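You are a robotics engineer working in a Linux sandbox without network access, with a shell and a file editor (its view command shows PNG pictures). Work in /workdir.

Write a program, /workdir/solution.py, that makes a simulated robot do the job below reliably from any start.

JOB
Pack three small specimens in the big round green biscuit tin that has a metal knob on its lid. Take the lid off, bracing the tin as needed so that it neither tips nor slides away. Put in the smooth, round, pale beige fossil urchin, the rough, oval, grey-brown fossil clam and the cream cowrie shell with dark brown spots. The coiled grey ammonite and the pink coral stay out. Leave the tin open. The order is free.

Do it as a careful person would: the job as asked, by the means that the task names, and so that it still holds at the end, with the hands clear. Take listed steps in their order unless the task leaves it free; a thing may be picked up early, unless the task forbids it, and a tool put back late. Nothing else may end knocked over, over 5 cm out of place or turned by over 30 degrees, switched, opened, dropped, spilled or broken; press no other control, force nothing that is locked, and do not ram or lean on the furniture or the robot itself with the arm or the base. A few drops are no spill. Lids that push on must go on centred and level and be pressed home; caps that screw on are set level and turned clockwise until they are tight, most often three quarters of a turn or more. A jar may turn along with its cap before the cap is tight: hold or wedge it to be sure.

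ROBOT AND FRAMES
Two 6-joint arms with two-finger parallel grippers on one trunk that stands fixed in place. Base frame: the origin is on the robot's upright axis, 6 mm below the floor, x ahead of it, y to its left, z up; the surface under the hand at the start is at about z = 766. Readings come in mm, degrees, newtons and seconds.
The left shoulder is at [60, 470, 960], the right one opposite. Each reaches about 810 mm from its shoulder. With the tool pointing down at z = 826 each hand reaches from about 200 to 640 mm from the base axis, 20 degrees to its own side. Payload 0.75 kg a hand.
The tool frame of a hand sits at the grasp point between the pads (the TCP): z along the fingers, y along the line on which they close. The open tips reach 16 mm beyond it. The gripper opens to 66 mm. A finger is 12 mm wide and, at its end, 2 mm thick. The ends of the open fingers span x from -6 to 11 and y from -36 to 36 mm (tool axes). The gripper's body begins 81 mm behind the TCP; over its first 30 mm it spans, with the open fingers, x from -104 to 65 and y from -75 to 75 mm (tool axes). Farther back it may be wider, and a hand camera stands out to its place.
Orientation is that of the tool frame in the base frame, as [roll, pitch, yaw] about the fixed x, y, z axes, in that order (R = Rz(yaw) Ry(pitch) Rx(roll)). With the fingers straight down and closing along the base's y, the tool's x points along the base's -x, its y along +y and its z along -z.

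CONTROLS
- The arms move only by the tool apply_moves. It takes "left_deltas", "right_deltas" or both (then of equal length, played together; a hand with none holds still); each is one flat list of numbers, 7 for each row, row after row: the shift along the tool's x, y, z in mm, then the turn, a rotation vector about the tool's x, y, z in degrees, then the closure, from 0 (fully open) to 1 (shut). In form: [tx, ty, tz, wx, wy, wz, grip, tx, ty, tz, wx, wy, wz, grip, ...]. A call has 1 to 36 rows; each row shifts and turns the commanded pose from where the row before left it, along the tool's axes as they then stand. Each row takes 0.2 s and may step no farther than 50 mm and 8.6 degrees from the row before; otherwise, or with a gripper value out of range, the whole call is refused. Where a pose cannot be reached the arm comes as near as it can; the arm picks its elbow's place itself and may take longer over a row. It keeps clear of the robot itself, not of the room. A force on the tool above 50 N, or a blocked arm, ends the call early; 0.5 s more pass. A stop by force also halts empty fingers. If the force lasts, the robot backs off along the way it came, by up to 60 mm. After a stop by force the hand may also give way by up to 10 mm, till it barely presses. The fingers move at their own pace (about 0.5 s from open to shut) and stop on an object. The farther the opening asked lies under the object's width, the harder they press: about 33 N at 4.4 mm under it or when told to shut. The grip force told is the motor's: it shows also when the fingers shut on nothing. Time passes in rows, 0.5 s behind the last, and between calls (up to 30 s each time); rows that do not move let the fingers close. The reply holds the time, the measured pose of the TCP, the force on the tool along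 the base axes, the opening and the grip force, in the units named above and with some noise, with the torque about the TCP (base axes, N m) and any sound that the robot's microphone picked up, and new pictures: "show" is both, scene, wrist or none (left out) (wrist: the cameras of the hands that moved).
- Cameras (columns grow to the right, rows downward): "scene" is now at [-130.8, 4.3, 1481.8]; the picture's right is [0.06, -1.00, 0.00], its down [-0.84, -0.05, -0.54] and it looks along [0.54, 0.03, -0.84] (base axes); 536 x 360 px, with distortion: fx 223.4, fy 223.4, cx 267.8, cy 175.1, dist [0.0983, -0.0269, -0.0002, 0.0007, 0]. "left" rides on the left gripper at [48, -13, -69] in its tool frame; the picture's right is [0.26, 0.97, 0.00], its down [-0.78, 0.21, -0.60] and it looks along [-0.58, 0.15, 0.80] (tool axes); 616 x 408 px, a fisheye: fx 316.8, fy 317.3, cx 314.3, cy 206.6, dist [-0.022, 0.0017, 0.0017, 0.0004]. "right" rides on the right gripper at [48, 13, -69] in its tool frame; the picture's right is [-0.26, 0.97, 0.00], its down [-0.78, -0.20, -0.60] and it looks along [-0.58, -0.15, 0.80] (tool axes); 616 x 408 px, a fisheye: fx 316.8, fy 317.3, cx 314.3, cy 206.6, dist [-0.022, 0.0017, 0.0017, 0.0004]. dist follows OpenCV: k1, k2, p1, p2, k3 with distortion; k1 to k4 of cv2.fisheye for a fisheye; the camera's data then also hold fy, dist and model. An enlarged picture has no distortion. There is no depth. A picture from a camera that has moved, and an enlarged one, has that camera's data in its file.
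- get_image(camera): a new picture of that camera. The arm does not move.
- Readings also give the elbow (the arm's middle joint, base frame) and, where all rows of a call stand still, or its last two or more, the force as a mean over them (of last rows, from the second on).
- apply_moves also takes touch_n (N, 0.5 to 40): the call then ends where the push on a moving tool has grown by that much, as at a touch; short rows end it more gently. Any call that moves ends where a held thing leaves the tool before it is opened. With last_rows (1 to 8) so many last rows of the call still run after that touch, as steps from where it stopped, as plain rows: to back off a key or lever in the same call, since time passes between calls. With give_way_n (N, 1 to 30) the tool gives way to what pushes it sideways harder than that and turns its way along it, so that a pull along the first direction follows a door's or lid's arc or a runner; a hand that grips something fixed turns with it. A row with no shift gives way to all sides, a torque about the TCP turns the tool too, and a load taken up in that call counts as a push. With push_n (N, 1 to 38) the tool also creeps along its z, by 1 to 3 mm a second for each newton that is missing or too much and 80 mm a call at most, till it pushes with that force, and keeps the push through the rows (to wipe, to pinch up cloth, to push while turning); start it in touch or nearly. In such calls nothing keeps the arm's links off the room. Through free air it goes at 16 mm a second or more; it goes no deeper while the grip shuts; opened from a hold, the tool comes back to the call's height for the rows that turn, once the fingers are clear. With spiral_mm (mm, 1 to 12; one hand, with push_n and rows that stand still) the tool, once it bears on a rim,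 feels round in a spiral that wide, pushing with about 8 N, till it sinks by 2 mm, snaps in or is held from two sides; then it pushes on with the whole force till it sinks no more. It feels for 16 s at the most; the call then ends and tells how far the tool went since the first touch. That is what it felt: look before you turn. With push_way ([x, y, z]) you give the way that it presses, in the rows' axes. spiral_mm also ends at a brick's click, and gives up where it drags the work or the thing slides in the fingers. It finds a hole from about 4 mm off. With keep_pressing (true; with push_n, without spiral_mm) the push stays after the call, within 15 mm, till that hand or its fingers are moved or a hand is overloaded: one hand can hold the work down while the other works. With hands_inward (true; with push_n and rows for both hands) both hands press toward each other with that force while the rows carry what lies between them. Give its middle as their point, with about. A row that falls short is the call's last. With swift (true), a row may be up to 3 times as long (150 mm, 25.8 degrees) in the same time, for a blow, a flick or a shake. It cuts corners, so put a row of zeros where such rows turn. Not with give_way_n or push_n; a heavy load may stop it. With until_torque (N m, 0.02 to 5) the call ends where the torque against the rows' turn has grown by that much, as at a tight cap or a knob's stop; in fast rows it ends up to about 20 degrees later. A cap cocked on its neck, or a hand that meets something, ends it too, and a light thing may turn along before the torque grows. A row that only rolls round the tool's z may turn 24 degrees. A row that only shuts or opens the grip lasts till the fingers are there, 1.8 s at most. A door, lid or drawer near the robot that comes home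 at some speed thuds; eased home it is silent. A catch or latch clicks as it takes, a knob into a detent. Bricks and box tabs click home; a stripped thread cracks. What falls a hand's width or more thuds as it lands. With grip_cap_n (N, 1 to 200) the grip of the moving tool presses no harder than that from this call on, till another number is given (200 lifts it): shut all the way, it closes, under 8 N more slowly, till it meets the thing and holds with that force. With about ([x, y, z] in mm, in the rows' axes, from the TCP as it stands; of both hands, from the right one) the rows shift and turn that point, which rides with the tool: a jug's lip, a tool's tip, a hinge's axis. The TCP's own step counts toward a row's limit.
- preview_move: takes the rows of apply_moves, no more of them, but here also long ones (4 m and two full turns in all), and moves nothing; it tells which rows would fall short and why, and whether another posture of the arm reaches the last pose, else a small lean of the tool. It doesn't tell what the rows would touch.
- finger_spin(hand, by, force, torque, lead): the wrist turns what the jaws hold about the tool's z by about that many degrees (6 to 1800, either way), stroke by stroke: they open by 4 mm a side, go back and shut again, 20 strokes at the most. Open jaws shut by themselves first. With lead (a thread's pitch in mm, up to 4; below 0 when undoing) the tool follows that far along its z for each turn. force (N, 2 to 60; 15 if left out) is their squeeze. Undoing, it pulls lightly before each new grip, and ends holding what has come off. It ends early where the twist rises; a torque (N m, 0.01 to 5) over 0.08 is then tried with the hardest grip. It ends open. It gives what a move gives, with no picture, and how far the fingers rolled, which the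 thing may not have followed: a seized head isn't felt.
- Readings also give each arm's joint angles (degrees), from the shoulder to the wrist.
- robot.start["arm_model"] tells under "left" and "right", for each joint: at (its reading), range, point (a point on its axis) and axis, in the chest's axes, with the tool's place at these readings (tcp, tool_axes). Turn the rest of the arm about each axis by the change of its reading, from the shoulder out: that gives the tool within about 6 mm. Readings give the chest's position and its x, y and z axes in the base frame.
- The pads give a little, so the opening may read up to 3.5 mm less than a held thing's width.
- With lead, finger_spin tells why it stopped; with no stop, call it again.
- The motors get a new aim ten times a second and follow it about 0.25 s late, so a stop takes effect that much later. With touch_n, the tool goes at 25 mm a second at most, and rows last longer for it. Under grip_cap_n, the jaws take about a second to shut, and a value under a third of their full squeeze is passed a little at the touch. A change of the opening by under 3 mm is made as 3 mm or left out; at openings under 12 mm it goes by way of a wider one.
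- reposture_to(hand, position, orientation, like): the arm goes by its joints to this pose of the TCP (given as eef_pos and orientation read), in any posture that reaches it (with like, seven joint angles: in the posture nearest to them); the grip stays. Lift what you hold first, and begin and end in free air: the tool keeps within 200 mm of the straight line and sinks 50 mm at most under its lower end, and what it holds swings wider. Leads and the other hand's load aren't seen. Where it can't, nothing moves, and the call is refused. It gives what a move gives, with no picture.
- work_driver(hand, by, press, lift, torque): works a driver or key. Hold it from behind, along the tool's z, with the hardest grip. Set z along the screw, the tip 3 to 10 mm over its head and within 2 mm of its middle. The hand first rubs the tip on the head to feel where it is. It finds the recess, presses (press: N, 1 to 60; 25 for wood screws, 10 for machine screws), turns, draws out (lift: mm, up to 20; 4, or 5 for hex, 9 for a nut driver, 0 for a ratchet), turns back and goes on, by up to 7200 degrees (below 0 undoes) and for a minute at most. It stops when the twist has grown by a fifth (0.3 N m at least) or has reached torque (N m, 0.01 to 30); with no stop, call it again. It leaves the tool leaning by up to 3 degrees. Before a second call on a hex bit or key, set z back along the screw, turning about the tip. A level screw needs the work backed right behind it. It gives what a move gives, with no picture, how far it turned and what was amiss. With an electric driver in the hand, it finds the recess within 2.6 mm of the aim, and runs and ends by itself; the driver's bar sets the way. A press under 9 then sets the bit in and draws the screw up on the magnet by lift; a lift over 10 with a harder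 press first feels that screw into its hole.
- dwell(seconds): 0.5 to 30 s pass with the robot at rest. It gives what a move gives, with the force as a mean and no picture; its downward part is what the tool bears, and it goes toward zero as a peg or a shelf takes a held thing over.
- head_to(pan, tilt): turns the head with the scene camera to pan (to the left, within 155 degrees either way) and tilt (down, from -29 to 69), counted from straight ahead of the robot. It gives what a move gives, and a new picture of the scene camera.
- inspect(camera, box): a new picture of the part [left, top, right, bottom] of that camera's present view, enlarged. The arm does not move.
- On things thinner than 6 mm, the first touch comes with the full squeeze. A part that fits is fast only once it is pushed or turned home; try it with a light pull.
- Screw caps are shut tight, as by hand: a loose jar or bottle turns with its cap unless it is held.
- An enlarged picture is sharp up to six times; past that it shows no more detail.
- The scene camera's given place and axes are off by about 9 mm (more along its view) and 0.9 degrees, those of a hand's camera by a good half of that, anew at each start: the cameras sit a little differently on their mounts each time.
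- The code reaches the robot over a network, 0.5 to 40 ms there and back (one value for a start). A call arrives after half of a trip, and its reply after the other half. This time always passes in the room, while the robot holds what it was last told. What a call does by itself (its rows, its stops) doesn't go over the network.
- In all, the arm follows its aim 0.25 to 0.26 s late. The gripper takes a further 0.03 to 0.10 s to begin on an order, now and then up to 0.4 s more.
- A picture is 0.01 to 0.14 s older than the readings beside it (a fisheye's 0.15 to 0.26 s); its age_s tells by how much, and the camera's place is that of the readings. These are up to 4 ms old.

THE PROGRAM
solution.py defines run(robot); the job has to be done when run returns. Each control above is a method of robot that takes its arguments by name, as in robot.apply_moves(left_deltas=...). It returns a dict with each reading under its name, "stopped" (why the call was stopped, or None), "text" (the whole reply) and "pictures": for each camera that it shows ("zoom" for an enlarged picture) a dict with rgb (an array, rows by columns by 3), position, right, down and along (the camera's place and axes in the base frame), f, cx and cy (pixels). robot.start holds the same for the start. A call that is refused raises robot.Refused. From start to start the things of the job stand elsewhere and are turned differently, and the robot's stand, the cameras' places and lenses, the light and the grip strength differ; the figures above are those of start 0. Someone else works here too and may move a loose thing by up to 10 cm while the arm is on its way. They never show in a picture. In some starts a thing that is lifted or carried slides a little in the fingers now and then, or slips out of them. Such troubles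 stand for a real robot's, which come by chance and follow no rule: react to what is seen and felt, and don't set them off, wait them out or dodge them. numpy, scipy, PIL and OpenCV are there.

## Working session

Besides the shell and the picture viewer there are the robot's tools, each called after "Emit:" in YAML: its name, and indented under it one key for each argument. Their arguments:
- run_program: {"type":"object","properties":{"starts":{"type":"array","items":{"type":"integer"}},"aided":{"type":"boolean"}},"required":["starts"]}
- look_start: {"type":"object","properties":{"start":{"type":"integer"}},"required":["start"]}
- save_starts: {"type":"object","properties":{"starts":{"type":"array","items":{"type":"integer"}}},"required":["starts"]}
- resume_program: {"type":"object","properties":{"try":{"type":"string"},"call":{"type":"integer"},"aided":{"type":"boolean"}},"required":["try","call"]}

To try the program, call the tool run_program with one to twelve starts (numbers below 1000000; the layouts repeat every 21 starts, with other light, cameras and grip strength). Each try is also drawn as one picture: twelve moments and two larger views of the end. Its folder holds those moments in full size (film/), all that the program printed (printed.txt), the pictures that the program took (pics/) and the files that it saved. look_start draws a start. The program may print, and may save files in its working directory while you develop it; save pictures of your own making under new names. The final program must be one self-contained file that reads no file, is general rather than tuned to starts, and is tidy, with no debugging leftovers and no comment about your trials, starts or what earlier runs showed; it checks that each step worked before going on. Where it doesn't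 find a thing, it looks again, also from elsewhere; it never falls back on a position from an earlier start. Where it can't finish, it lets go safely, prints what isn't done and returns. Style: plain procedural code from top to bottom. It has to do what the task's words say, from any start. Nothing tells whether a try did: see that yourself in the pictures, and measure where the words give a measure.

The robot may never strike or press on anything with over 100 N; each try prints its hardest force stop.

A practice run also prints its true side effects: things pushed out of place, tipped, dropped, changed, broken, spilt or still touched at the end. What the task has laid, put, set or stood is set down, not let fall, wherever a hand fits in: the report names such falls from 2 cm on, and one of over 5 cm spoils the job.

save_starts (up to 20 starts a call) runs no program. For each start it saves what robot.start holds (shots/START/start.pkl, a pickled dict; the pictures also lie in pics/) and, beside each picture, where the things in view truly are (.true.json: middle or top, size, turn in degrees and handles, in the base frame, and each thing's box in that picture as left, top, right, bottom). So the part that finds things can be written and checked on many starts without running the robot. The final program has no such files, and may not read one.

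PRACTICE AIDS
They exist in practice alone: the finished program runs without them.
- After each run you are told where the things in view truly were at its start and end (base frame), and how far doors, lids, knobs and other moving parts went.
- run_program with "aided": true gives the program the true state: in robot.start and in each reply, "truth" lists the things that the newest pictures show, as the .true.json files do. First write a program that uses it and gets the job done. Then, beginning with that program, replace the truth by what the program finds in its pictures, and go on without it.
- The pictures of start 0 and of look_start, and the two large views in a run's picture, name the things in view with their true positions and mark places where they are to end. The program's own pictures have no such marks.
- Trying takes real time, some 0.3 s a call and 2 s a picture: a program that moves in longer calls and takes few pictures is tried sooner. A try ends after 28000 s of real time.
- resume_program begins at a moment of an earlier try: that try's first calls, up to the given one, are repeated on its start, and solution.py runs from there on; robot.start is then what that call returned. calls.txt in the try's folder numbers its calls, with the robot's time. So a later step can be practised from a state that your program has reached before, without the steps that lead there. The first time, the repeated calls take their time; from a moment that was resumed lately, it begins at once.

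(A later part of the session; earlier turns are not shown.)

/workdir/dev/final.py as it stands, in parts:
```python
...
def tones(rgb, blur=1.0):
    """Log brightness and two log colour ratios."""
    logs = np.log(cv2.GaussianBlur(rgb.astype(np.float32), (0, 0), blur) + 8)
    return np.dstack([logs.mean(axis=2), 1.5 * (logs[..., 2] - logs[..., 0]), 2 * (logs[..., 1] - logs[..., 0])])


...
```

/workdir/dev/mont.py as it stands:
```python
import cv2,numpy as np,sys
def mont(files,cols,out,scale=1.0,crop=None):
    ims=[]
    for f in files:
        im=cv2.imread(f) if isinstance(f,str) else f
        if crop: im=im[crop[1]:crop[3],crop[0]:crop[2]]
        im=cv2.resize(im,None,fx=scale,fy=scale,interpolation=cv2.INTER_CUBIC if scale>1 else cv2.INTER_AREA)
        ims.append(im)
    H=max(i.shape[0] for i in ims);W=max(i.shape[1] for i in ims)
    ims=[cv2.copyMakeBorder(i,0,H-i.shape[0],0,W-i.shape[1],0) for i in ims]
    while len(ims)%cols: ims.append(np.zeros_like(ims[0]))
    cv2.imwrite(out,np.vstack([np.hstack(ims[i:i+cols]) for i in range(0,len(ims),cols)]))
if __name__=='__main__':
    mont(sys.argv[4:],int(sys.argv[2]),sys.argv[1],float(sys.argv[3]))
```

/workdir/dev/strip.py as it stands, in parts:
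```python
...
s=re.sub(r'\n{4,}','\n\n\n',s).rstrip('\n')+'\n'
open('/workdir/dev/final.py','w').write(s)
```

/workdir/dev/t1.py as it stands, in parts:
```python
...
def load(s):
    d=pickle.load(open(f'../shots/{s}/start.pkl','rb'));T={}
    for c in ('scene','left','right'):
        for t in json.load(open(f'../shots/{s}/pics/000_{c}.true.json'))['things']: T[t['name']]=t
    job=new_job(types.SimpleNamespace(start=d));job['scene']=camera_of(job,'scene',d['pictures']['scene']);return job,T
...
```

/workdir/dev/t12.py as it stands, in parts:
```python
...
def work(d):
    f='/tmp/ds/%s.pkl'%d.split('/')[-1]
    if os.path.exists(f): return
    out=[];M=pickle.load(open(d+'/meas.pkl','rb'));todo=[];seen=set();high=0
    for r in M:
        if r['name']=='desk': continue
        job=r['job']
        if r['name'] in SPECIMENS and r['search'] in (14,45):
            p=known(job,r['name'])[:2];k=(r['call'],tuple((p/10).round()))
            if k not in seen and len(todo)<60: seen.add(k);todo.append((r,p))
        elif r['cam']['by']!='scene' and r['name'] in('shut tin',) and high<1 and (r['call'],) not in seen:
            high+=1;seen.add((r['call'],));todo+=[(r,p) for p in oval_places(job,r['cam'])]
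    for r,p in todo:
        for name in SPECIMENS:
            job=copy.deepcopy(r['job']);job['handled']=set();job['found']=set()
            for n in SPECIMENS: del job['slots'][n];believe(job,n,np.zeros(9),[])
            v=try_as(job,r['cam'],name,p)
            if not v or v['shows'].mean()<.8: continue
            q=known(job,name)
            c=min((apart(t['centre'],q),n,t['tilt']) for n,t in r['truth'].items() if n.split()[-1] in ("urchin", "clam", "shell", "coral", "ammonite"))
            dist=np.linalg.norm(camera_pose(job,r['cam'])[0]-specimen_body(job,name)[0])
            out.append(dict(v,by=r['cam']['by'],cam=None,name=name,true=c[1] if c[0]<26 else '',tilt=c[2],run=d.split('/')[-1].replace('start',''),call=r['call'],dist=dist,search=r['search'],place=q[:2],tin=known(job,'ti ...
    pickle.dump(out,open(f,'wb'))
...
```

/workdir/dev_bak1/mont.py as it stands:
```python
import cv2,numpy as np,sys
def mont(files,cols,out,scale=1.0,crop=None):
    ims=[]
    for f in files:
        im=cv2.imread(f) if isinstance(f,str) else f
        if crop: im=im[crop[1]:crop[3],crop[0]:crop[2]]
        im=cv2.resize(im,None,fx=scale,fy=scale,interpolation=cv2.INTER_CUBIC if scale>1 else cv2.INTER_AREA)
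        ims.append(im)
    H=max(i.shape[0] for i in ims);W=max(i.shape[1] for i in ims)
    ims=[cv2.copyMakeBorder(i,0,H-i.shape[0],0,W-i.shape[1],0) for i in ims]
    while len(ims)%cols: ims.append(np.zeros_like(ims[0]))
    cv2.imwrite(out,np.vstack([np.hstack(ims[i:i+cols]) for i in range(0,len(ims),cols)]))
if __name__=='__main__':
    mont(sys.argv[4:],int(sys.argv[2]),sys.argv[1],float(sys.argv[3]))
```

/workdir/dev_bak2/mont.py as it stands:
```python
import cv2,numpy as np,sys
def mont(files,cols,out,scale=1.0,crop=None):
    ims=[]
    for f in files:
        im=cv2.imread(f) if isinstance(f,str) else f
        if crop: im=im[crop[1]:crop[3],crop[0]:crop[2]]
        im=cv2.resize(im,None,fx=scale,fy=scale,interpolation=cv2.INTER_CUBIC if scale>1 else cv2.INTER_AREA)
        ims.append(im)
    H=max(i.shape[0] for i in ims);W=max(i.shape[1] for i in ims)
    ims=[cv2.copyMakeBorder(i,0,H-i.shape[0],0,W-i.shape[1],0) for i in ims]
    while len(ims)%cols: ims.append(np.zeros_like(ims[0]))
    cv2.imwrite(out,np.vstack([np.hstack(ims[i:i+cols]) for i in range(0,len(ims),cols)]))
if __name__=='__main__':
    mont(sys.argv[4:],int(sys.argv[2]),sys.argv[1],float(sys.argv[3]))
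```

```bash
cd /workdir; ls shots | wc -l; python3 -c "
import json;print(json.dumps(json.load(open('shots/1000/pics/000_scene.true.json')))[:700])"
cat > dev/t16.py <<'E'
import json,glob,numpy as np,cv2
exec(open('/workdir/dev/final.py').read())
out={}
for f in sorted(glob.glob('/workdir/shots/*/pics/000_*.true.json')):
    T=json.load(open(f)); T=T if isinstance(T,list) else T.get('things',T)
    im=cv2.imread(f.replace('.true.json','.png'))[...,::-1]
    tn=tones(im,1.0)
    for t in T:
        if t['name'].split()[-1] in('urchin','clam','shell','ammonite'):
            l,tp,r,b=t['box']; x,y=int((l+r)/2),int((tp+b)/2)
            if min(r-l,b-tp)<9 or l<2 or tp<2 or r>im.shape[1]-2 or b>im.shape[0]-2: continue
            v=np.median(tn[y-1:y+2,x-1:x+2].reshape(-1,3),axis=0)
            out.setdefault(t['name'],[]).append((v[2],v[1]-v[2],v[0]))
for n,v in out.items():
    v=np.array(v);print(n,len(v))
    for i,k in enumerate(('green','b-g','light')): print('  ',k,np.percentile(v[:,i],[0,1,3,16,50,84,97,99,100]).round(2))
E
python3 dev/t16.py
```

```text
80
{"time_s": 0.0, "things": [{"name": "round tin", "centre": [558.0, 48.0, 797.0], "size": [196.0, 196.0, 85.0], "yaw": -86.0, "tilt": 0, "foot_top_z": [755.0, 840.0], "box": [234, 174, 281, 197]}, {"name": "fossil urchin", "centre": [334.0, 69.0, 771.0], "size": [47.0, 44.0, 32.0], "yaw": -156.0, "tilt": 0, "foot_top_z": [755.0, 786.0], "box": [244, 217, 257, 230]}, {"name": "fossil clam", "centre": [396.0, 178.0, 767.0], "size": [56.0, 49.0, 24.0], "yaw": -82.0, "tilt": 0, "foot_top_z": [755.0, 779.0], "box": [214, 204, 230, 216]}, {"name": "cowrie shell", "centre": [483.0, 226.0, 767.0], "size": [56.0, 36.0, 25.0], "yaw": 33.0, "tilt": 0, "foot_top_z": [755.0, 780.0], "box": [208, 186, 219,Traceback (most recent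 call last):
  File "/workdir/dev/t16.py", line 10, in <module>
    l,tp,r,b=t['box']; x,y=int((l+r)/2),int((tp+b)/2)
             ~^^^^^^^
KeyError: 'box'
```

```bash
cd /workdir; sed -i "s/if t\['name'\].split()\[-1\] in/if 'box' in t and t['name'].split()[-1] in/" dev/t16.py; python3 dev/t16.py
```

```text
fossil urchin 193
   green [-0.62 -0.42 -0.39 -0.3  -0.2  -0.11 -0.    0.04  0.06]
   b-g [-0.48 -0.45 -0.42 -0.33 -0.24 -0.16 -0.09 -0.05 -0.03]
   light [4.52 4.71 4.77 4.99 5.18 5.35 5.47 5.53 5.56]
fossil clam 177
   green [-0.55 -0.45 -0.4  -0.31 -0.21 -0.12 -0.    0.03  0.03]
   b-g [-0.46 -0.45 -0.42 -0.35 -0.24 -0.17 -0.1  -0.07  0.02]
   light [4.36 4.47 4.67 4.89 5.03 5.16 5.31 5.38 5.43]
cowrie shell 190
   green [-0.57 -0.51 -0.46 -0.33 -0.23 -0.08  0.01  0.06  0.13]
   b-g [-0.5  -0.46 -0.41 -0.32 -0.22 -0.15 -0.05 -0.02 -0.  ]
   light [4.57 4.8  4.89 5.08 5.26 5.41 5.5  5.54 5.57]
```

```bash
cd /workdir; ls runs/023_start114; cat runs/023_start114/printed.txt; wc -l runs/023_start114/calls.txt; sed -n 60,75p runs/023_start114/calls.txt | cut -c1-200; ls runs/023_start114/pics | grep png | tr '\n' ' ' | sed 's/.png//g'
```

```text
calls.txt
film
film.png
pics
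printed.txt
solution.py
The clam slipped out of the fingers.
The clam slipped out of the fingers.
The urchin slipped out of the fingers.
The urchin slipped out of the fingers.
Not done: the clam is not in the tin.
298 runs/023_start114/calls.txt
60 78.0 s get_image
61 79.8 s apply_moves
62 79.8 s get_image
63 81.5 s apply_moves
64 81.5 s get_image
65 83.4 s apply_moves
66 83.4 s get_image
67 86.1 s apply_moves
68 86.1 s inspect
69 91.5 s apply_moves
70 93.5 s dwell
71 95.8 s apply_moves
72 97.5 s apply_moves
73 100.4 s apply_moves
74 100.5 s inspect
75 100.5 s inspect
000_left 000_right 000_scene 001_left 003_left 004_right 007_right 008_scene 009_zoom 010_scene 011_zoom 012_zoom 013_zoom 014_zoom 015_zoom 016_zoom 017_zoom 018_zoom 020_left 023_left 025_left 027_left 030_left 032_zoom 060_zoom 061_zoom 062_zoom 065_left 067_left 071_left 073_left 075_left 078_left 080_zoom 088_zoom 089_zoom 090_zoom 091_zoom 094_left 096_left 100_left 102_left 104_left 107_left 109_zoom 113_zoom 114_left 131_left 134_left 136_left 139_left 142_left 144_left 146_left 148_zoom 157_zoom 158_zoom 159_zoom 160_zoom 161_zoom 162_zoom 163_zoom 164_zoom 165_zoom 166_zoom 167_zoom 168_zoom 169_zoom 172_left 174_left 177_left 179_left 181_left 184_left 186_left 188_left 191_left 193_left 195_left 198_left 200_zoom 202_right 206_right 208_right 210_right 212_right 229_right 231_zoom 232_zoom 233_zoom 234_zoom 235_zoom 236_zoom 237_zoom 238_zoom 239_zoom 240_zoom 241_zoom 242_zoom 243_zoom 245_left 247_left 250_left 252_left 254_left 257_left 259_left 261_left 264_left 266_zoom 273_zoom 274_zoom 275_zoom 276_zoom 278_left 280_left 283_left 285_left 287_left 289_left 292_zoom 298_zoom 299_zoom 300_zoom 301_zoom 304_left 306_left 309_left 311_left 313_left 315_left 317_zoom 321_zoom 322_left 336_left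 
```

View /workdir/runs/023_start114/film.png

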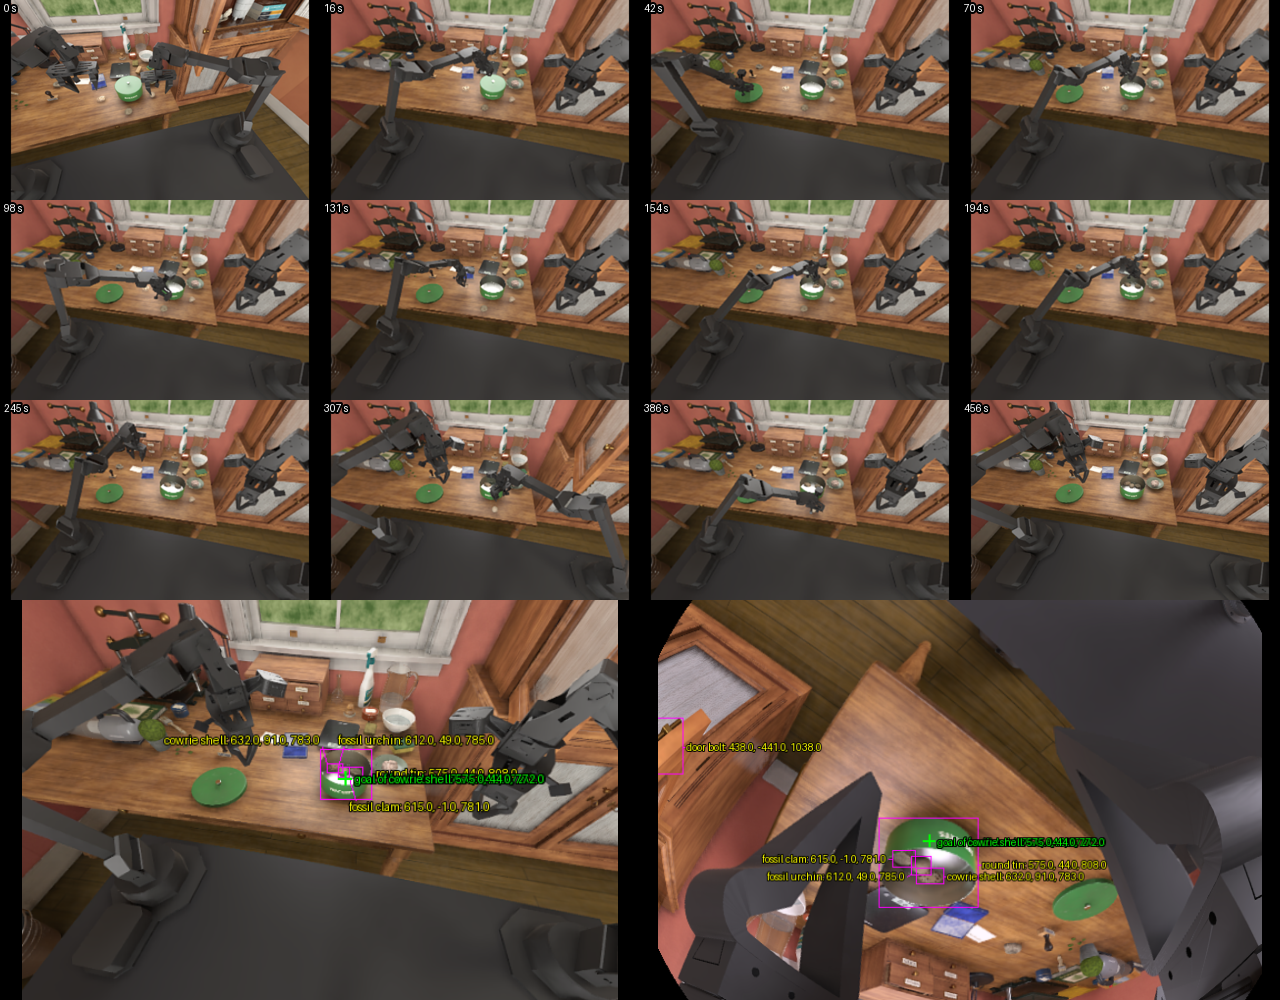

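```bash
cd /workdir; cat > dev/pic2.py <<'E'
import sys,cv2,glob
sys.path.insert(0,'/workdir/dev')
from mont import mont
d='/workdir/runs/'+sys.argv[1]
def im(i):
    a=cv2.resize(cv2.imread(glob.glob(d+'/pics/%03d_*.png'%i)[0]),(616,408)); cv2.putText(a,str(i),(5,20),0,.6,(255,255,255)); return a
ims=[im(int(i)) for i in sys.argv[2:]]
mont(ims,min(3,len(ims)) if len(ims)!=4 else 2,'/tmp/a.png',1)
E
python3 dev/pic2.py 023_start114 78 107 146 172 174 177 212 264 289; sed -n 62,74p runs/023_start114/calls.txt | tr '\n' ';'; echo; sed -n 112,135p runs/023_start114/calls.txt | tr '\n' ';'; echo;  sed -n 222,260p runs/023_start114/calls.txt | tr '\n' ';'
```

```text
62 79.8 s get_image;63 81.5 s apply_moves;64 81.5 s get_image;65 83.4 s apply_moves;66 83.4 s get_image;67 86.1 s apply_moves;68 86.1 s inspect;69 91.5 s apply_moves;70 93.5 s dwell;71 95.8 s apply_moves;72 97.5 s apply_moves;73 100.4 s apply_moves;74 100.5 s inspect;
112 163.2 s get_image;113 166.7 s apply_moves;114 166.7 s get_image;115 169.5 s apply_moves;116 170.8 s apply_moves;117 170.8 s get_image;118 172.7 s apply_moves;119 172.7 s get_image;120 174.4 s apply_moves;121 174.4 s get_image;122 176.3 s apply_moves;123 176.3 s get_image;124 179.1 s apply_moves;125 179.1 s inspect;126 184.1 s apply_moves;127 190.6 s apply_moves;128 192.7 s dwell;129 194.4 s apply_moves;130 196.1 s apply_moves;131 200.2 s apply_moves;132 200.2 s inspect;133 200.3 s inspect;134 201.2 s inspect;135 201.3 s inspect;
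222 341.0 s apply_moves;223 341.0 s get_image;224 342.9 s apply_moves;225 342.9 s get_image;226 344.5 s apply_moves;227 344.5 s get_image;228 346.4 s apply_moves;229 346.4 s get_image;230 349.3 s apply_moves;231 349.3 s inspect;232 355.4 s apply_moves;233 357.4 s dwell;234 359.8 s apply_moves;235 361.5 s apply_moves;236 364.8 s apply_moves;237 364.8 s inspect;238 364.8 s inspect;239 365.5 s inspect;240 365.7 s inspect;241 370.5 s apply_moves;242 370.5 s get_image;243 373.4 s apply_moves;244 373.4 s get_image;245 375.9 s apply_moves;246 377.3 s apply_moves;247 377.3 s get_image;248 379.4 s apply_moves;249 379.4 s get_image;250 381.0 s apply_moves;251 381.1 s get_image;252 382.9 s apply_moves;253 382.9 s get_image;254 386.0 s apply_moves;255 386.0 s inspect;256 391.4 s apply_moves;257 393.4 s dwell;258 395.8 s apply_moves;259 397.5 s apply_moves;260 400.8 s apply_moves;
```

View /tmp/a.png

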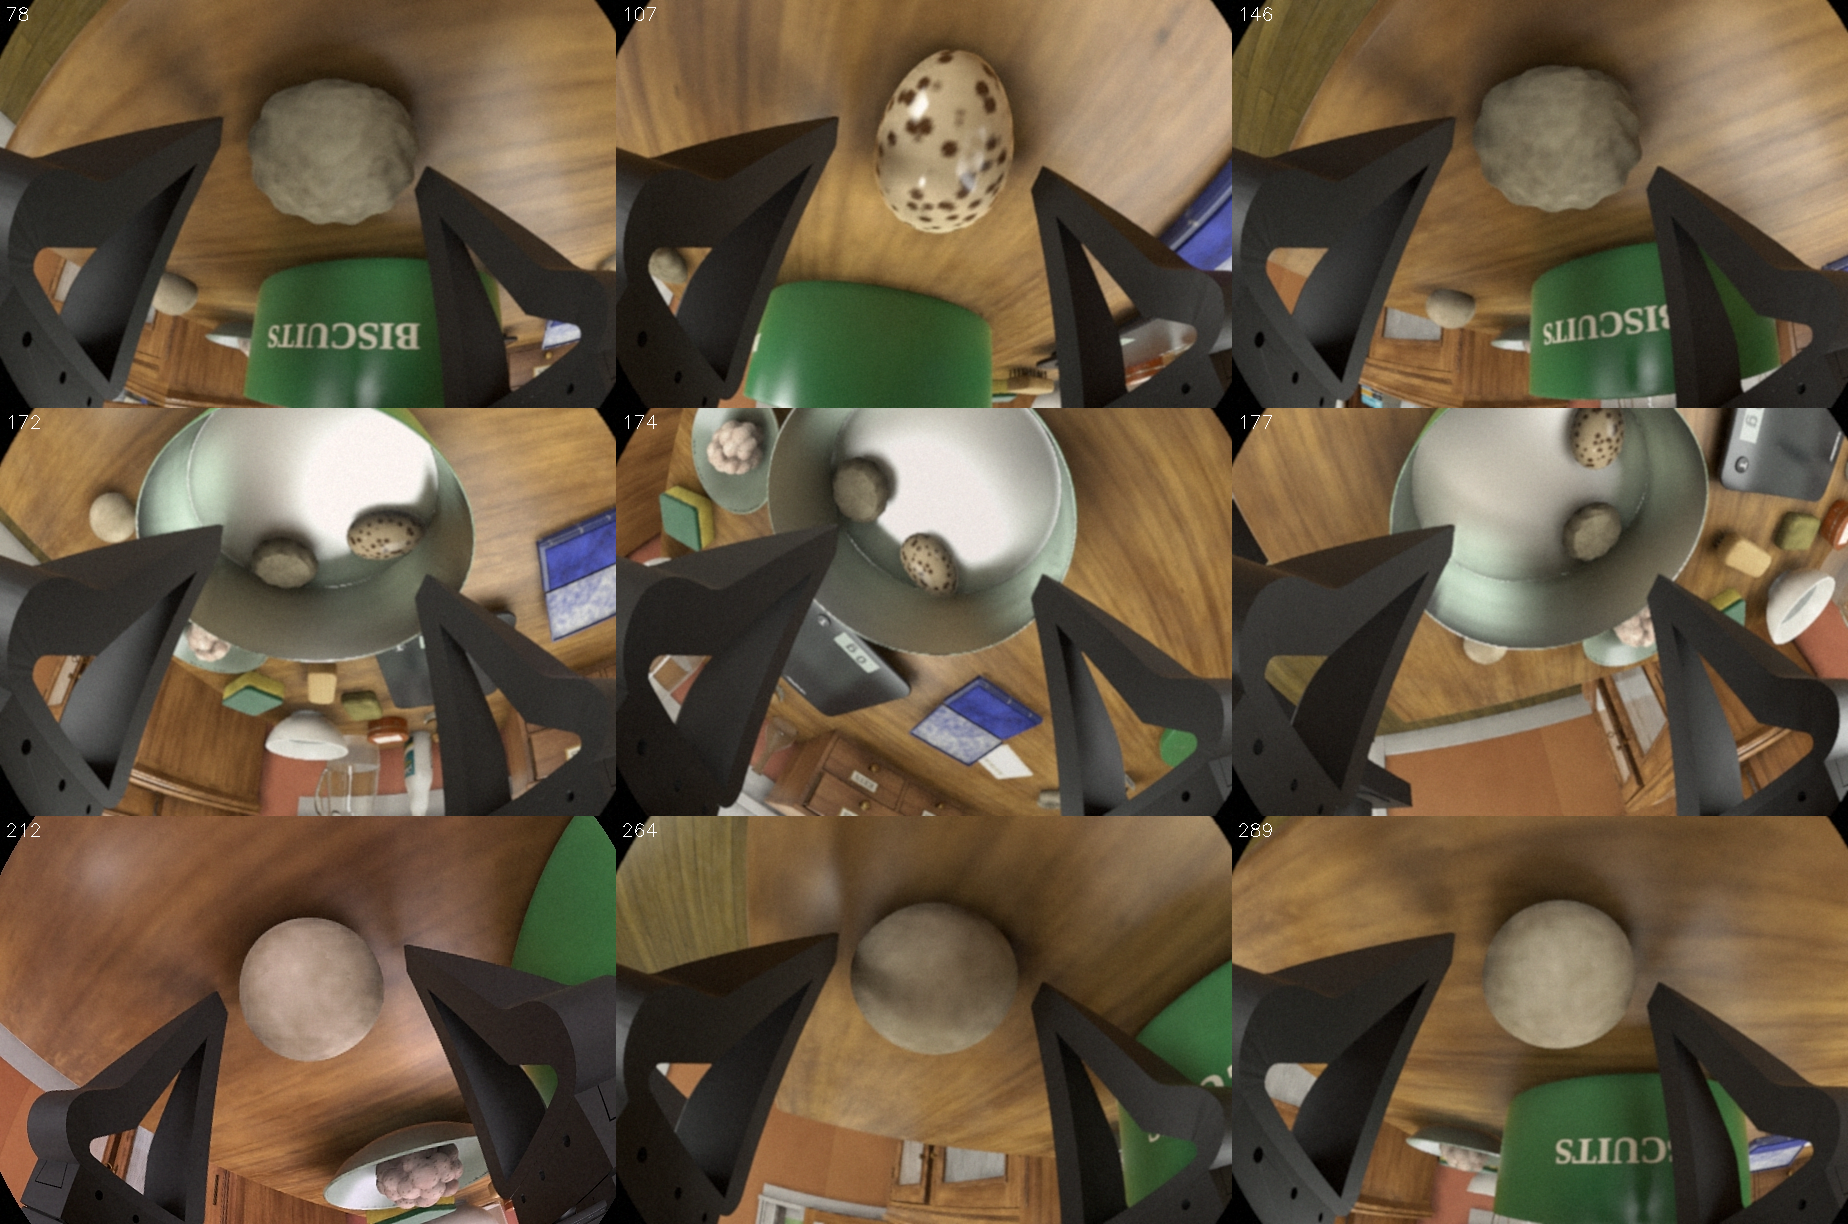

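```bash
cd /workdir; for r in 024_start114 024_start105; do echo $r; grep -A4 -E 'expected' runs/$r/dbg.txt | grep -v ' see ' | cut -c1-210; done; cat dev/slips.py; sed -n 1,166p dev/c6_plan.py
```

```text
024_start114
 66 expected (np.float64(49.23836449050409), np.float64(0.3822885378218864))
 67 grip l 0.00 -> 47.70 9.60
 68 packing clam q 7.55 worth 4.71 [54.  9. -0.]
 69 move l t90 [377.  75. 826.  21.   5.  13.] off [-1.2  1.  -4.2 -0.8 -0.5 -0.1] F [ 12. -15.  -8.] g 48.00 | l clam [7. 6. 7.] foot 35 tilt 1
--
118 expected (np.float64(40.42646177736984), np.float64(3.0139223152359387))
119 grip l 0.00 -> 39.60 9.50
120 packing cowrie q 7.67 worth 5.64 [ 27. -36.   0.]
121 move l t171 [480. 230. 825.   6. -12. -61.] off [-1.6  0.9 -2.1 -0.5  0.3  0. ] F [10. -6. -8.] g 39.60 |  shell [9. 2. 3.] foot 39 tilt 0
--
153 expected (np.float64(44.573314211975735), np.float64(0.04128094921852042))
154 grip r 0.00 -> 42.50 10.00
155 move r t225 [ 500. -121.  827.    1.    0.  -51.] off [-2.6 -0.8 -7.3 -0.4 -0.   0. ] F [ 2.  0. -9.] g 42.50 | urchin [2. 2. 3.] foot 35 tilt 0
156 move r t229 [390.   2. 880.   0.   0. -53.] off [ 0.8  1.6  1.9  1.4 -0.3 -0.2] F [-17. -26.  -4.] g 42.50 | urchin [2. 1. 3.] foot 98 tilt 1
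157 move r t231 [390.   2. 827.   0.   0. -53.] off [-2.3 -2.9 -5.6 -0.6  0.   0.2] F [-14. -18.   0.] g 42.50 | urchin [3. 2. 2.] foot 37 tilt 1
--
184 expected (np.float64(48.21709115707119), np.float64(0.552740046173394))
185 grip l 0.00 -> 47.10 9.80
186 packing urchin q 7.57 worth 7.57 [ 9. 27. -0.]
187 move l t278 [388.  14. 827.  19.  -9. -25.] off [-1.   0.9 -2.7 -0.4  0.1  0.2] F [ 13. -18.  -8.] g 47.10 | urchin [8. 1. 4.] foot 37 tilt 0
024_start105
 65 expected (np.float64(45.12226872777624), np.float64(0.8740150749749263))
 66 grip l 0.00 -> 41.60 9.90
 67 packing urchin q 14.84 worth 14.37 [54.  0. -0.]
 68 move l t86 [314.  37. 823.   7.   0.   1.] off [-0.3  1.8 -3.  -0.1  0.  -0.4] F [  6. -12.  -8.] g 41.60 | urchin [ 2.  3. -1.] foot 39 tilt 0
--
 99 expected (np.float64(39.115916803905854), np.float64(0.5349530483636956))
100 grip l 0.00 -> 36.80 10.30
101 packing cowrie q 14.72 worth 14.45 [ 9. 27. -0.]
102 move l t141 [282. 229. 824.   2.   7.  74.] off [-0.2 -0.1  2.7 -0.1 -0.   0.1] F [ -0.   1. -11.] g 36.80 |  shell [-1.  2.  4.] foot 44 tilt 0
--
133 expected (np.float64(46.754137182890375), np.float64(0.2948730182684868))
134 grip l 0.00 -> 46.20 10.60
135 packing clam q 14.48 worth 14.48 [-27. -18.  -0.]
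136 move l t197 [304. 154. 822.   2.  -7. -77.] off [ 1.  -1.6 -1.1 -0.2  0.2 -0.1] F [ -2.   0. -11.] g 46.20 | l clam [ 5. -0.  3.] foot 41 tilt 0
import sys,glob,re,pickle,numpy as np
sys.path.insert(0,'/workdir/dev')
for pre in sys.argv[1:]:
  for d in sorted(glob.glob('/workdir/runs/%s*'%pre)):
    try: L=open(d+'/dbg.txt').read().split('\n')
    except: continue
    for i,l in enumerate(L):
        if 'left the tool' in l:
            j=max(k for k in range(i) if re.search(r'grip . 0.00',L[k]))
            m=[L[k] for k in range(j) if ' move ' in L[k]][-1]
            ms=[L[k] for k in range(j) if ' miss ' in L[k]][-1]
            print(d.split('/')[-1], l.split('(')[0], 'thud' in l, L[j], '|', re.search(r'\[(.*?)\]',m)[1].split()[3:], m.split('|')[-1], ms[8:])
# ---------------------------------------------------------------- planning

PLATFORM_CORNER = np.array([178.0, 608.0, 835.0])
PAD_MIDDLE = 3.0


def hand_points(hand, width):
    """Points on the fingers, the rail, the camera under it and the bracket over it, in the tool frame."""
    rail = [(side * (31 - abs(y) / 7.5), y, z) for y in range(-75, 76, 15) for side in (-1, 0, 1) for z in (-81, -105)]
    camera = 12 * BALL[::13] + [54, -14 * np.sign(SHOULDER[hand][1]), -77]
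    bracket = [(x, y, z) for x, z in ((-45, -115), (-72, -110), (-104, -93), (-125, -115)) for y in (-25, 0, 25)]
    return np.vstack([*fingers(width), rail, camera, bracket])


def beyond(*gaps):
    """Signed distance to a body that ends where each of these gaps is zero."""
    return np.linalg.norm(np.maximum(gaps, 0), axis=0) + np.minimum(np.max(gaps, axis=0), 0)


def platform_clearance(points):
    return beyond(*np.moveaxis(np.where([False, True, False], abs(points), points) - PLATFORM_CORNER, -1, 0))


def tin_clearance(job, points, inside):
    """Distance to the tin's wall, for a hand that works inside or outside; grazing the rim from above is harmless."""
    tin = known(job, "tin")
    sideways, above = apart(points, tin) - tin[2], points[..., 2] - desk_height(job) - tin[3]
    return beyond(-sideways - 2, above + 6) if inside else beyond(sideways, above)


def specimen_clearance(job, points, but):
    """Distance to the nearest specimen but one."""
    gaps = [np.full(points.shape[:-1], 99.0)]
    for name in job["found"] - {but}:
        middle, form = specimen_body(job, name)
        radii = np.linalg.norm((points - middle) @ np.linalg.inv(form), axis=-1)
        gaps.append(np.linalg.norm(points - middle, axis=-1) * (1 - 1 / radii))
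    return np.min(gaps, axis=0)


def grasp_aim(job, hand, name, axes):
    """The aim that has a specimen's widest part between the pads, with the fingertips just over the desk."""
    middle, form = specimen_body(job, name)
    half_height = np.linalg.norm(form[2])
    aim = aim_with(hand, axes, middle, [PAD_MIDDLE, 0, 16 - min(half_height - 4, 10)])
    lowest = aim[2] + np.min(np.vstack(fingers(FULL_OPENING)) @ axes[2])
    return raised(aim, max(max(middle[2] - half_height, ground_under(job, name)) + 5 - lowest, 0))


def width_across(job, name, axes):
    """A specimen's width between the pads, and how far off their middle it would touch them."""
    form = specimen_body(job, name)[1]
    touch = form @ unit(form @ axes[:, 1]) @ axes
    return 2 * touch[1], np.hypot(touch[0], touch[2])


def plan_grasp(job, hand, name, like=None):
    """The cheapest way for a hand to take a specimen: cost, tool axes and opening; None if there is none."""
    heading, lid = bearing(known(job, name)[2:4]) / 2, lid_pose(job)[0]
    packing_tilt = min(tilt_for(apart(known(job, "tin"), SHOULDER[hand]) + 30), 35) * reaches_tin(job, hand)
    options = []
    for yaw in heading + np.arange(0, 360, 10):
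        width = min(width_across(job, name, turn(z=yaw) @ TOOL_DOWN)[0] + 22, FULL_OPENING)
        body = hand_points(hand, width)
        for pitch in (0, 7, -7, 14, -14, 21, -21, 28, -28, 35, -35, 42, -42):
            for roll in (0, 5, -5, 10, -10, 16, -16):
                axes = turn(z=yaw) @ turn(y=pitch) @ turn(x=roll) @ TOOL_DOWN
                aim = grasp_aim(job, hand, name, axes)
                if abs(aim[5]) > 150 or apart(aim[:3] - HAND * axes[:, 2], SHOULDER[hand]) > 620:
                    continue
                points = aim[:3] + (body - np.array([0, 40, 80])[:, None, None] * UP) @ axes.T
                gap = min(tin_clearance(job, points, within_tin(job, name)).min(), platform_clearance(points).min() - 3,
                          specimen_clearance(job, points, name).min() + 4,
                          beyond(apart(points, lid) - 101, points[..., 2] - lid[2]).min() + 4)
                across, askew = width_across(job, name, axes)
                cost = ((pitch / 25) ** 2 + ((aim[3] - packing_tilt) / 25) ** 2 + (roll / 8) ** 2
                        + (aim[5] / 120) ** 2 + (askew / 2) ** 2
                        + (max(across - 46, 0) / 5) ** 2 + (max(14 - gap, 0) / 3) ** 2)
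                if like is not None:
                    cost += min(10 * np.linalg.norm(axes - like), 4)
                if gap > 0 and across < FULL_OPENING - 4:
                    options.append((cost, axes, width, aim))
    for cost, axes, width, aim in sorted(options, key=lambda option: option[0]):
        if reachable(job, hand, aim) and reachable(job, hand, backed(hand, aim, 130)):
            return cost, axes, width
    return None


def plan_packing(job, hand, name, avoid):
    """The aim that stands the held specimen on the tin's floor, clear of the wall and leaving room for the rest."""
    tin, (load,) = known(job, "tin"), job["arms"][hand]["load"]
    outward = turn(z=bearing(tin[:2] - SHOULDER[hand][:2]))
    cells = np.mgrid[-54:55:9, -54:55:9, 0:1].reshape(3, -1).T
    spots = cells[np.linalg.norm(cells, axis=1) < 60] @ outward.T + [*tin[:2], desk_height(job) + TIN_FLOOR]
    body = np.vstack([hand_points(hand, min(opening(job, hand) + 10, FULL_OPENING)), load[::5]])
    options = []
    for tilt in range(-4, 50, 3):
        for lean in (0, 8, -8, 16, -16):
            for spin in (0, 30, -30, 60, -60, 90, -90, 150, -150):
                axes = outward @ turn(y=-tilt) @ turn(x=lean) @ turn(z=spin) @ TOOL_DOWN
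                turned = body @ axes.T
                places = spots - np.r_[(axes @ load.mean(axis=0))[:2], turned[:, 2].min()]
                near = np.flatnonzero(apart(places - HAND * axes[:, 2], SHOULDER[hand]) < 610)
                points = places[near, None] + turned
                gaps = np.minimum(tin_clearance(job, points, True), specimen_clearance(job, points, name) + 8).min(axis=1)
                sink = load.mean(axis=0) @ axes[2] - turned[:, 2].min() - SPECIMENS[name][2] / 2
                merits = np.minimum(gaps, 16) - 0.4 * sink - abs(tilt) / 20 - abs(lean) / 10 - abs(spin) / 90
                options += [(merit, i, places[i], axes) for merit, i in zip(merits, near) if merit > -12]
    quality, aims = np.full(len(spots), -99.0), {}
    for merit, i, place, axes in sorted(options, key=lambda option: -option[0]):
        if i not in aims and reachable(job, hand, aim := aim_of(hand, place, axes), 0.7):
            quality[i], aims[i] = merit - 12 * sum(apart(place, other) < 25 for other in avoid), aim
    spacing = apart(spots[:, None], spots) - 50
    pairs = np.minimum(spacing, np.minimum.outer(quality, quality))
    to_come = len(SPECIMENS) - len(packed(job)) - 1
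    worth = [quality, pairs.max(axis=1), np.minimum(np.minimum(pairs[:, None], pairs[..., None]), pairs).max(axis=(1, 2))]
    farther = (spots - spots.mean(axis=0)) @ outward[:, 0]
    best = int(np.argmax(worth[to_come] + 0.15 * quality + 0.01 * to_come * farther))
    say("packing", name, "q", quality[best], "worth", worth[to_come][best], (spots[best] - spots.mean(0)) @ outward)
    return aims.get(best)


def knob_aim(job, hand):
    """The least tilted aim that has the knob between the pads and leaves the arm room to lift it."""
    knob, lid_axes = knob_place(job), lid_pose(job)[1]
    options = [aim_with(hand, lid_axes @ aim_axes(hand, np.r_[knob, tilt, 0, 0]), knob, [PAD_MIDDLE, 0, 8])
               for tilt in range(55)]
    return next((aim for aim in options if reachable(job, hand, raised(aim, 50), 0.7)), options[-1])


def reaches_tin(job, hand):
    return hand == job["packer"] or apart(known(job, "tin"), SHOULDER[hand]) < 650


def tilt_for(distance):
    """About how far the tool has to tilt outward to work this far from its shoulder."""
    return np.degrees(np.arcsin(np.clip((distance - 568) / (HAND + 8), 0, 1)))


def plan_lid(job, cams):
    """The hand and the bare place on the desk for the lid; None if these pictures show no such place."""
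    grid, room = bare_desk(job, cams)
    radius, plans = known(job, "tin")[2] + LID_OVERHANG, []
    for hand, shoulder in SHOULDER.items():
        distance = apart(grid, shoulder)
        tilt = tilt_for(apart(knob_place(job), shoulder))
        cost = np.maximum(radius + 45 - room, 0) + 0.4 * tilt + 0.03 * apart(grid, knob_place(job))
        cost[(room < radius + 8) | (tilt > 50) | (distance < 330) | (tilt_for(distance + 20) > tilt)] = np.inf
        cell = np.unravel_index(cost.argmin(), cost.shape)
        if np.isfinite(cost[cell]):
            plans.append((cost[cell], hand, grid[cell]))
            say("lid plan", plans[-1], room[cell])
    return min(plans, key=lambda plan: plan[0])[1:] if plans else None


def plan_handover(job):
    """A bare place on the desk that both hands reach well; None if there is none."""
    grid, room = bare_desk(job, [survey(job, 480)])
    distance = np.maximum(*(apart(grid, shoulder) for shoulder in SHOULDER.values()))
    cost = (np.maximum(85 - room, 0) + 0.3 * np.maximum(distance - 560, 0)
            + 0.5 * np.maximum(190 - apart(grid, known(job, "tin")), 0))
    cost[(room < 45) | (distance > 670)] = np.inf
    cell = np.unravel_index(cost.argmin(), cost.shape)
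    return grid[cell] if np.isfinite(cost[cell]) else None
```

```bash
cd /workdir/dev; cat c2_move.py
```

```text
# ---------------------------------------------------------------- moving

def play(job, hand, steps, **options):
    """Play rows of shifts and turns; False if the call was cut short.  Fingers that lost their load get time to shut."""
    arm = job["arms"][hand]
    for first in range(0, len(steps), 36):
        rows = [float(v) for step in steps[first:first + 36] for v in (*step, arm["closure"])]
        reply = job["now"] = job["robot"].apply_moves(**{hand + "_deltas": rows}, **options)
        job["popped"] |= "pop" in reply["text"].partition("heard")[2]
        if "left the tool" in (reply["stopped"] or ""):
            job["now"] = dict(job["robot"].dwell(seconds=1.5), stopped=reply["stopped"])
        if reply["stopped"] or "out of reach" in reply["text"]:
            arm["command"] = read_pose(reply, hand)
            return False
    return True


def steps_to(arm, place, axes):
    """Rows that take the commanded pose on to this one."""
    old_place, old_axes = arm["command"]
    twist = np.degrees(Rotation.from_matrix(old_axes.T @ axes).as_rotvec())
    count = int(max(np.linalg.norm(place - old_place) / 48, np.linalg.norm(twist) / 8.3)) + 1
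    arm["command"] = (place, axes)
    return [np.r_[(old_axes @ turn(*twist * i / count)).T @ (place - old_place), twist] / count for i in range(count)]


def flip_wrist(job, hand, place, axes):
    """Go by the joints to a near pose that has the wrist bent the other way, which rows can't do."""
    orientation = Rotation.from_matrix(axes).as_euler("xyz", degrees=True)
    try:
        job["now"] = job["robot"].reposture_to(hand=hand, position=place.tolist(), orientation=orientation.tolist(),
                                               like=job["now"][hand + "_joint angles"])
    except job["robot"].Refused:
        return
    job["arms"][hand]["command"] = read_pose(job["now"], hand) if job["now"]["stopped"] else (place, axes)


def follow(job, hand, commands):
    """Command these joint angles in turn; False if the hand was stopped on the way."""
    arm, steps = job["arms"][hand], []
    for command in commands:
        if inverse(hand, *arm["command"])[4] * command[4] < 0:
            if not play(job, hand, steps):
                return False
            flip_wrist(job, hand, *forward(hand, command))
            steps = []
        steps += steps_to(arm, *forward(hand, command))
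    return play(job, hand, steps + [np.zeros(6)])


def learn_lag(arm, way, lag, gone, joints):
    """Update each joint's sag and friction from the lag that it was left with after moving this way."""
    for joint in joints:
        cov, row = arm["lag cov"][joint], np.array([1.0, way[joint]])
        extra = lag[joint] - row @ arm["lag"][joint]
        if gone[joint] > JOINT_NOISE[joint] or extra * way[joint] > 0:
            gain = cov @ row / (row @ cov @ row + JOINT_NOISE[joint] ** 2)
            arm["lag"][joint] += gain * np.clip(extra, -2, 2)
            cov -= np.outer(gain, row @ cov)
    arm["lag"] = np.c_[np.clip(arm["lag"][:, 0], -2.5, 2.5), np.clip(arm["lag"][:, 1], 0, 2 * JOINT_PLAY)]


def eased(job, hand, aim):
    """The aim, kept off the arm's base and tilted so that neither the elbow nor the wrist is quite straight."""
    out = aim[:2] - SHOULDER[hand][:2]
    aim = np.r_[aim[:2] + max(215 - np.linalg.norm(out), 0) * unit(out), aim[2:]]
    if joints_for(job, hand, aim)[2] < LEAST_ELBOW_BEND:
        for step in 32 / 2 ** np.arange(9):
            if joints_for(job, hand, aim + np.r_[0, 0, 0, step, 0, 0])[2] < LEAST_ELBOW_BEND:
                aim[3] += step
    wrist = joints_for(job, hand, aim)[4]
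    if abs(wrist) < 3.5:
        aim[3] += (wrist - np.copysign(3.5, wrist)) / 1.3
    return aim


def glide(job, hand, corners, pace, free):
    """Play one path at about pace mm a row, leading each joint by the lag that it has shown in free air."""
    arm = job["arms"][hand]
    legs = np.diff(corners, axis=0)
    elbow = np.diff([joints_for(job, hand, corner)[2] for corner in corners])
    lengths = np.max([np.linalg.norm(legs[:, :3], axis=1), 5 * np.linalg.norm(legs[:, 3:], axis=1), 6 * abs(elbow)], axis=0)
    marks = np.r_[0, np.cumsum(lengths + 1e-6)]
    count = int(marks[-1] / pace) + 3
    speeds = np.minimum(np.minimum(np.arange(1, count + 1) / 2, np.arange(count, 0, -1) ** 2 / 9), 1)
    q = turned = read_joints(job["now"], hand)
    way, commands = arm["way"], []
    for mark in marks[-1] * np.cumsum(speeds) / speeds.sum():
        goal = joints_for(job, hand, eased(job, hand, np.array([np.interp(mark, marks, column) for column in corners.T])))
        moving = abs(goal - q) > JOINT_NOISE
        turned = np.where(moving & (np.sign(goal - q) != way), q, turned)
        way, q = np.where(moving, np.sign(goal - q), way), np.where(moving, goal, q)
        commands.append(np.clip(goal + arm["lag"][:, 0] + way * arm["lag"][:, 1], JOINT_LOW, JOINT_HIGH))
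    arrived = follow(job, hand, commands)
    arm["lag cov"][:, 0, 0] += (0.1 * JOINT_PLAY * (1 + min(marks[-1], 300) / 100)) ** 2
    if arrived and free:
        q = read_joints(job["now"], hand)
        learn_lag(arm, way, commands[-1] - q, way * (q - turned), range(6) if abs(q[4]) > 20 else (0, 1, 2, 4))
    arm["way"] = way
    doubt(job, hand, np.full(3, 0.3 + min(marks[-1], 400) / 400))
    return arrived


def move(job, hand, *aims, pace=35.0, free=True):
    """Go through the aims; False if the hand met something or lost its load.

    A stretched arm reads its own friction as a large force, so a stop there is followed by one slower try.
    """
    corners = np.array([hand_aim(job, hand), *aims], float)
    path = [eased(job, hand, aim) for a, b in zip(corners, corners[1:]) for aim in np.linspace(a, b, 9)[1:]]
    path = np.array([corners[0], *path])
    if glide(job, hand, path, pace, free):
        return True
    stop = job["now"]["stopped"] or ""
    if "left the tool" in stop or ("force" in stop and read_joints(job["now"], hand)[2] > 65):
        return False
    here = hand_aim(job, hand)
    nearest = np.argmin(np.linalg.norm(path - here, axis=1))
    return glide(job, hand, np.array([here, *path[nearest:]]), pace / 2, free)


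def settle(job, hand, aim, within=1.5, pace=20.0):
    """Move to the aim and correct what is left over."""
    for _ in range(3):
        if not move(job, hand, aim, pace=pace):
            return False
        if np.linalg.norm(hand_pose(job, hand)[0] - aim[:3]) < within:
            break
    return True


def relax(job, hand):
    """Take the push off a hand by commanding it to where it is."""
    arm = job["arms"][hand]
    command = np.clip(read_joints(job["now"], hand) + arm["lag"][:, 0], JOINT_LOW, JOINT_HIGH)
    arm["way"] = np.zeros(6)
    play(job, hand, steps_to(arm, *forward(hand, command)))


def set_opening(job, hand, width, **options):
    job["arms"][hand]["closure"] = float(np.clip(1 - width / FULL_OPENING, 0, 1))
    play(job, hand, [np.zeros(6)] * 4, **options)
    return opening(job, hand)


def raised(aim, by):
    return aim + np.r_[0, 0, by, 0, 0, 0]


def at_height(aim, z):
    return raised(aim, z - aim[2])


def backed(hand, aim, by):
    """The aim drawn back along the tool's own axis."""
    axes = aim_axes(hand, aim)
    return aim_of(hand, aim[:3] - by * axes[:, 2], axes)


def aim_with(hand, axes, point, offset):
    """The aim that brings a point of the tool frame, the offset, to a point in the room."""
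    return aim_of(hand, point - axes @ offset, axes)


def looking_at(job, hand, point, offset, spin=0.0):
    """The least tilted aim within reach that has a point of the room at this offset in the tool frame."""
    options = [aim_with(hand, aim_axes(hand, np.r_[point, tilt, 0, spin]), point, offset) for tilt in range(0, 60, 2)]
    return next((option for option in options if reachable(job, hand, option, 0.6)), options[-1])


def travel(job, hand, aim, pace=35.0):
    """Go to an aim by way of a height that clears the tin and all else on the desk."""
    here = hand_aim(job, hand)
    safe = desk_height(job) + TRAVEL_HEIGHT
    over = [at_height(end, safe) for end in (here, aim) if end[2] < safe - 3]
    return move(job, hand, *over, aim, pace=pace)


def park(job, hand):
    """Draw the hand up and back toward its shoulder, out of the scene camera's sight of the work."""
    place = SHOULDER[hand] + turn(z=job["arms"][hand]["rest bearing"]) @ [300, 0, 190]
    if np.linalg.norm(hand_pose(job, hand)[0] - place) > 40:
        travel(job, hand, np.r_[place, 0, 0, 0])
```

```bash
cd /workdir; cat > solution.py <<'E'
import numpy as np
def show(r):
    t=[x for x in r.get("truth",[]) if x["name"] in ("fossil clam","fossil urchin")]
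    print(r["time"], r["stopped"], r["left_eef_pos"], r["left_grip_width"], r["left_grip_force"], [(x["centre"],x["tilt"]) for x in t])
def run(robot):
    show(robot.start)
    r=robot.get_image(camera="left")
    print([(x["centre"],x["tilt"],x["size"]) for x in r.get("truth",[]) if x["name"] in ("fossil clam","fossil urchin")])
    r=robot.get_image(camera="scene")
    p=r["pictures"]["scene"]; v=np.array(robot.start["left_eef_pos"])-p["position"]
    u=[p["cx"]+p["f"]*v@p["right"]/(v@p["along"]),p["cy"]+p["f"]*v@p["down"]/(v@p["along"])]
    robot.inspect(camera="scene",box=[int(u[0]-36),int(u[1]-24),int(u[0]+36),int(u[1]+24)])
    raise SystemError("probe only")
E
```

```text
(no output)
```

Emit:
resume_program:
  try: "023_start114"
  call: 67
  aided: true

```text
start 114: the program crashed; ended at 86 s after 3 calls; force stops 0; side effects: fossil clam is still touched; picture: runs/027_start114/film.png
truly, at the start (base frame, mm): round tin middle [576.0, 42.0, 808.0], turned -89.0 degrees; fossil urchin middle [499.0, -117.0, 781.0], turned 180.0 degrees; fossil clam middle [389.0, 72.0, 778.0], turned -42.0 degrees; cowrie shell middle [550.0, 255.0, 779.0], turned 104.0 degrees; lid middle [576.0, 42.0, 853.0], turned -89.0 degrees
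truly, at the end (base frame, mm): round tin middle [574.0, 43.0, 808.0], turned -89.0 degrees; fossil urchin middle [499.0, -117.0, 781.0], turned 180.0 degrees; fossil clam middle [389.0, 72.0, 778.0], turned -42.0 degrees; cowrie shell middle [550.0, 255.0, 779.0], turned 104.0 degrees; right table drawer middle [527.0, 171.0, 676.0], slid to 0.0 (shut 0.0, open 290.0); door bolt middle [438.0, -441.0, 1038.0], slid to 0.0 (shut 0.0, open 18.0); pink coral middle [675.0, -138.0, 791.0], turned -59.0 degrees; specimen dish middle [674.0, -136.0, 780.0], turned -89.0 degrees; ink pad middle [706.0, 280.0, 772.0], turned -80.0 degrees; fossil brush middle [813.0, -58.0, 782.0], turned -27.0 degrees; lid middle [448.0, 514.0, 782.0], turned -44.0 degrees; ink pad lid middle [780.0, 293.0, 785.0], turned to 164.5 degrees (shut 0.0, open 172.0)
truly, parts that move: right table drawer slides from 0 (shut) to 290 (open) mm: 0 at the start, 0 to 0 on the way, 0 at the end; ink pad lid turns from 0 (shut) to 172 (open) degrees: 164.5 at the start, 164.5 to 164.5 on the way, 164.5 at the end; left table drawer slides from 0 (shut) to 290 (open) mm: 0 at the start, 0 to 0 on the way, 0 at the end; door bolt slides from 0 (shut) to 18 (open) mm: 0 at the start, 0 to 0 on the way, 0 at the end
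86.1 None [387.3, 66.5, 788.3] 47.7 9.4 [([499.0, -117.0, 781.0], 0), ([389.0, 72.0, 778.0], 0)]
[([499.0, -117.0, 781.0], 0, [47.0, 44.0, 32.0]), ([389.0, 72.0, 778.0], 0, [56.0, 49.0, 24.0])]
Traceback (most recent call last):
  File "solution.py", line 13, in run
    raise SystemError("probe only")
SystemError: probe only
```

Emit:
resume_program:
  try: "023_start114"
  call: 69
  aided: true

```text
start 114: the program crashed; ended at 91 s after 3 calls; force stops 0; side effects: fossil clam is still touched; picture: runs/028_start114/film.png
truly, at the start (base frame, mm): round tin middle [576.0, 42.0, 808.0], turned -89.0 degrees; fossil urchin middle [499.0, -117.0, 781.0], turned 180.0 degrees; fossil clam middle [389.0, 72.0, 778.0], turned -42.0 degrees; cowrie shell middle [550.0, 255.0, 779.0], turned 104.0 degrees; lid middle [576.0, 42.0, 853.0], turned -89.0 degrees
truly, at the end (base frame, mm): round tin middle [574.0, 43.0, 808.0], turned -89.0 degrees; fossil urchin middle [499.0, -117.0, 781.0], turned 180.0 degrees; fossil clam middle [375.0, 83.0, 814.0], turned -42.0 degrees; cowrie shell middle [550.0, 255.0, 779.0], turned 104.0 degrees; right table drawer middle [527.0, 171.0, 676.0], slid to 0.0 (shut 0.0, open 290.0); door bolt middle [438.0, -441.0, 1038.0], slid to 0.0 (shut 0.0, open 18.0); pink coral middle [675.0, -138.0, 791.0], turned -59.0 degrees; specimen dish middle [674.0, -136.0, 780.0], turned -89.0 degrees; ink pad middle [706.0, 280.0, 772.0], turned -80.0 degrees; lid middle [448.0, 514.0, 782.0], turned -44.0 degrees
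truly, parts that move: right table drawer slides from 0 (shut) to 290 (open) mm: 0 at the start, 0 to 0 on the way, 0 at the end; door bolt slides from 0 (shut) to 18 (open) mm: 0 at the start, 0 to 0 on the way, 0 at the end; ink pad lid turns from 0 (shut) to 172 (open) degrees: 164.5 at the start, 164.5 to 164.5 on the way, 164.5 at the end
91.2 None [374.3, 78.0, 824.6] 47.7 9.6 [([499.0, -117.0, 781.0], 0), ([375.0, 83.0, 814.0], 0)]
[([499.0, -117.0, 781.0], 0, [47.0, 44.0, 32.0]), ([375.0, 83.0, 814.0], 0, [56.0, 49.0, 24.0])]
Traceback (most recent call last):
  File "solution.py", line 13, in run
    raise SystemError("probe only")
SystemError: probe only
```

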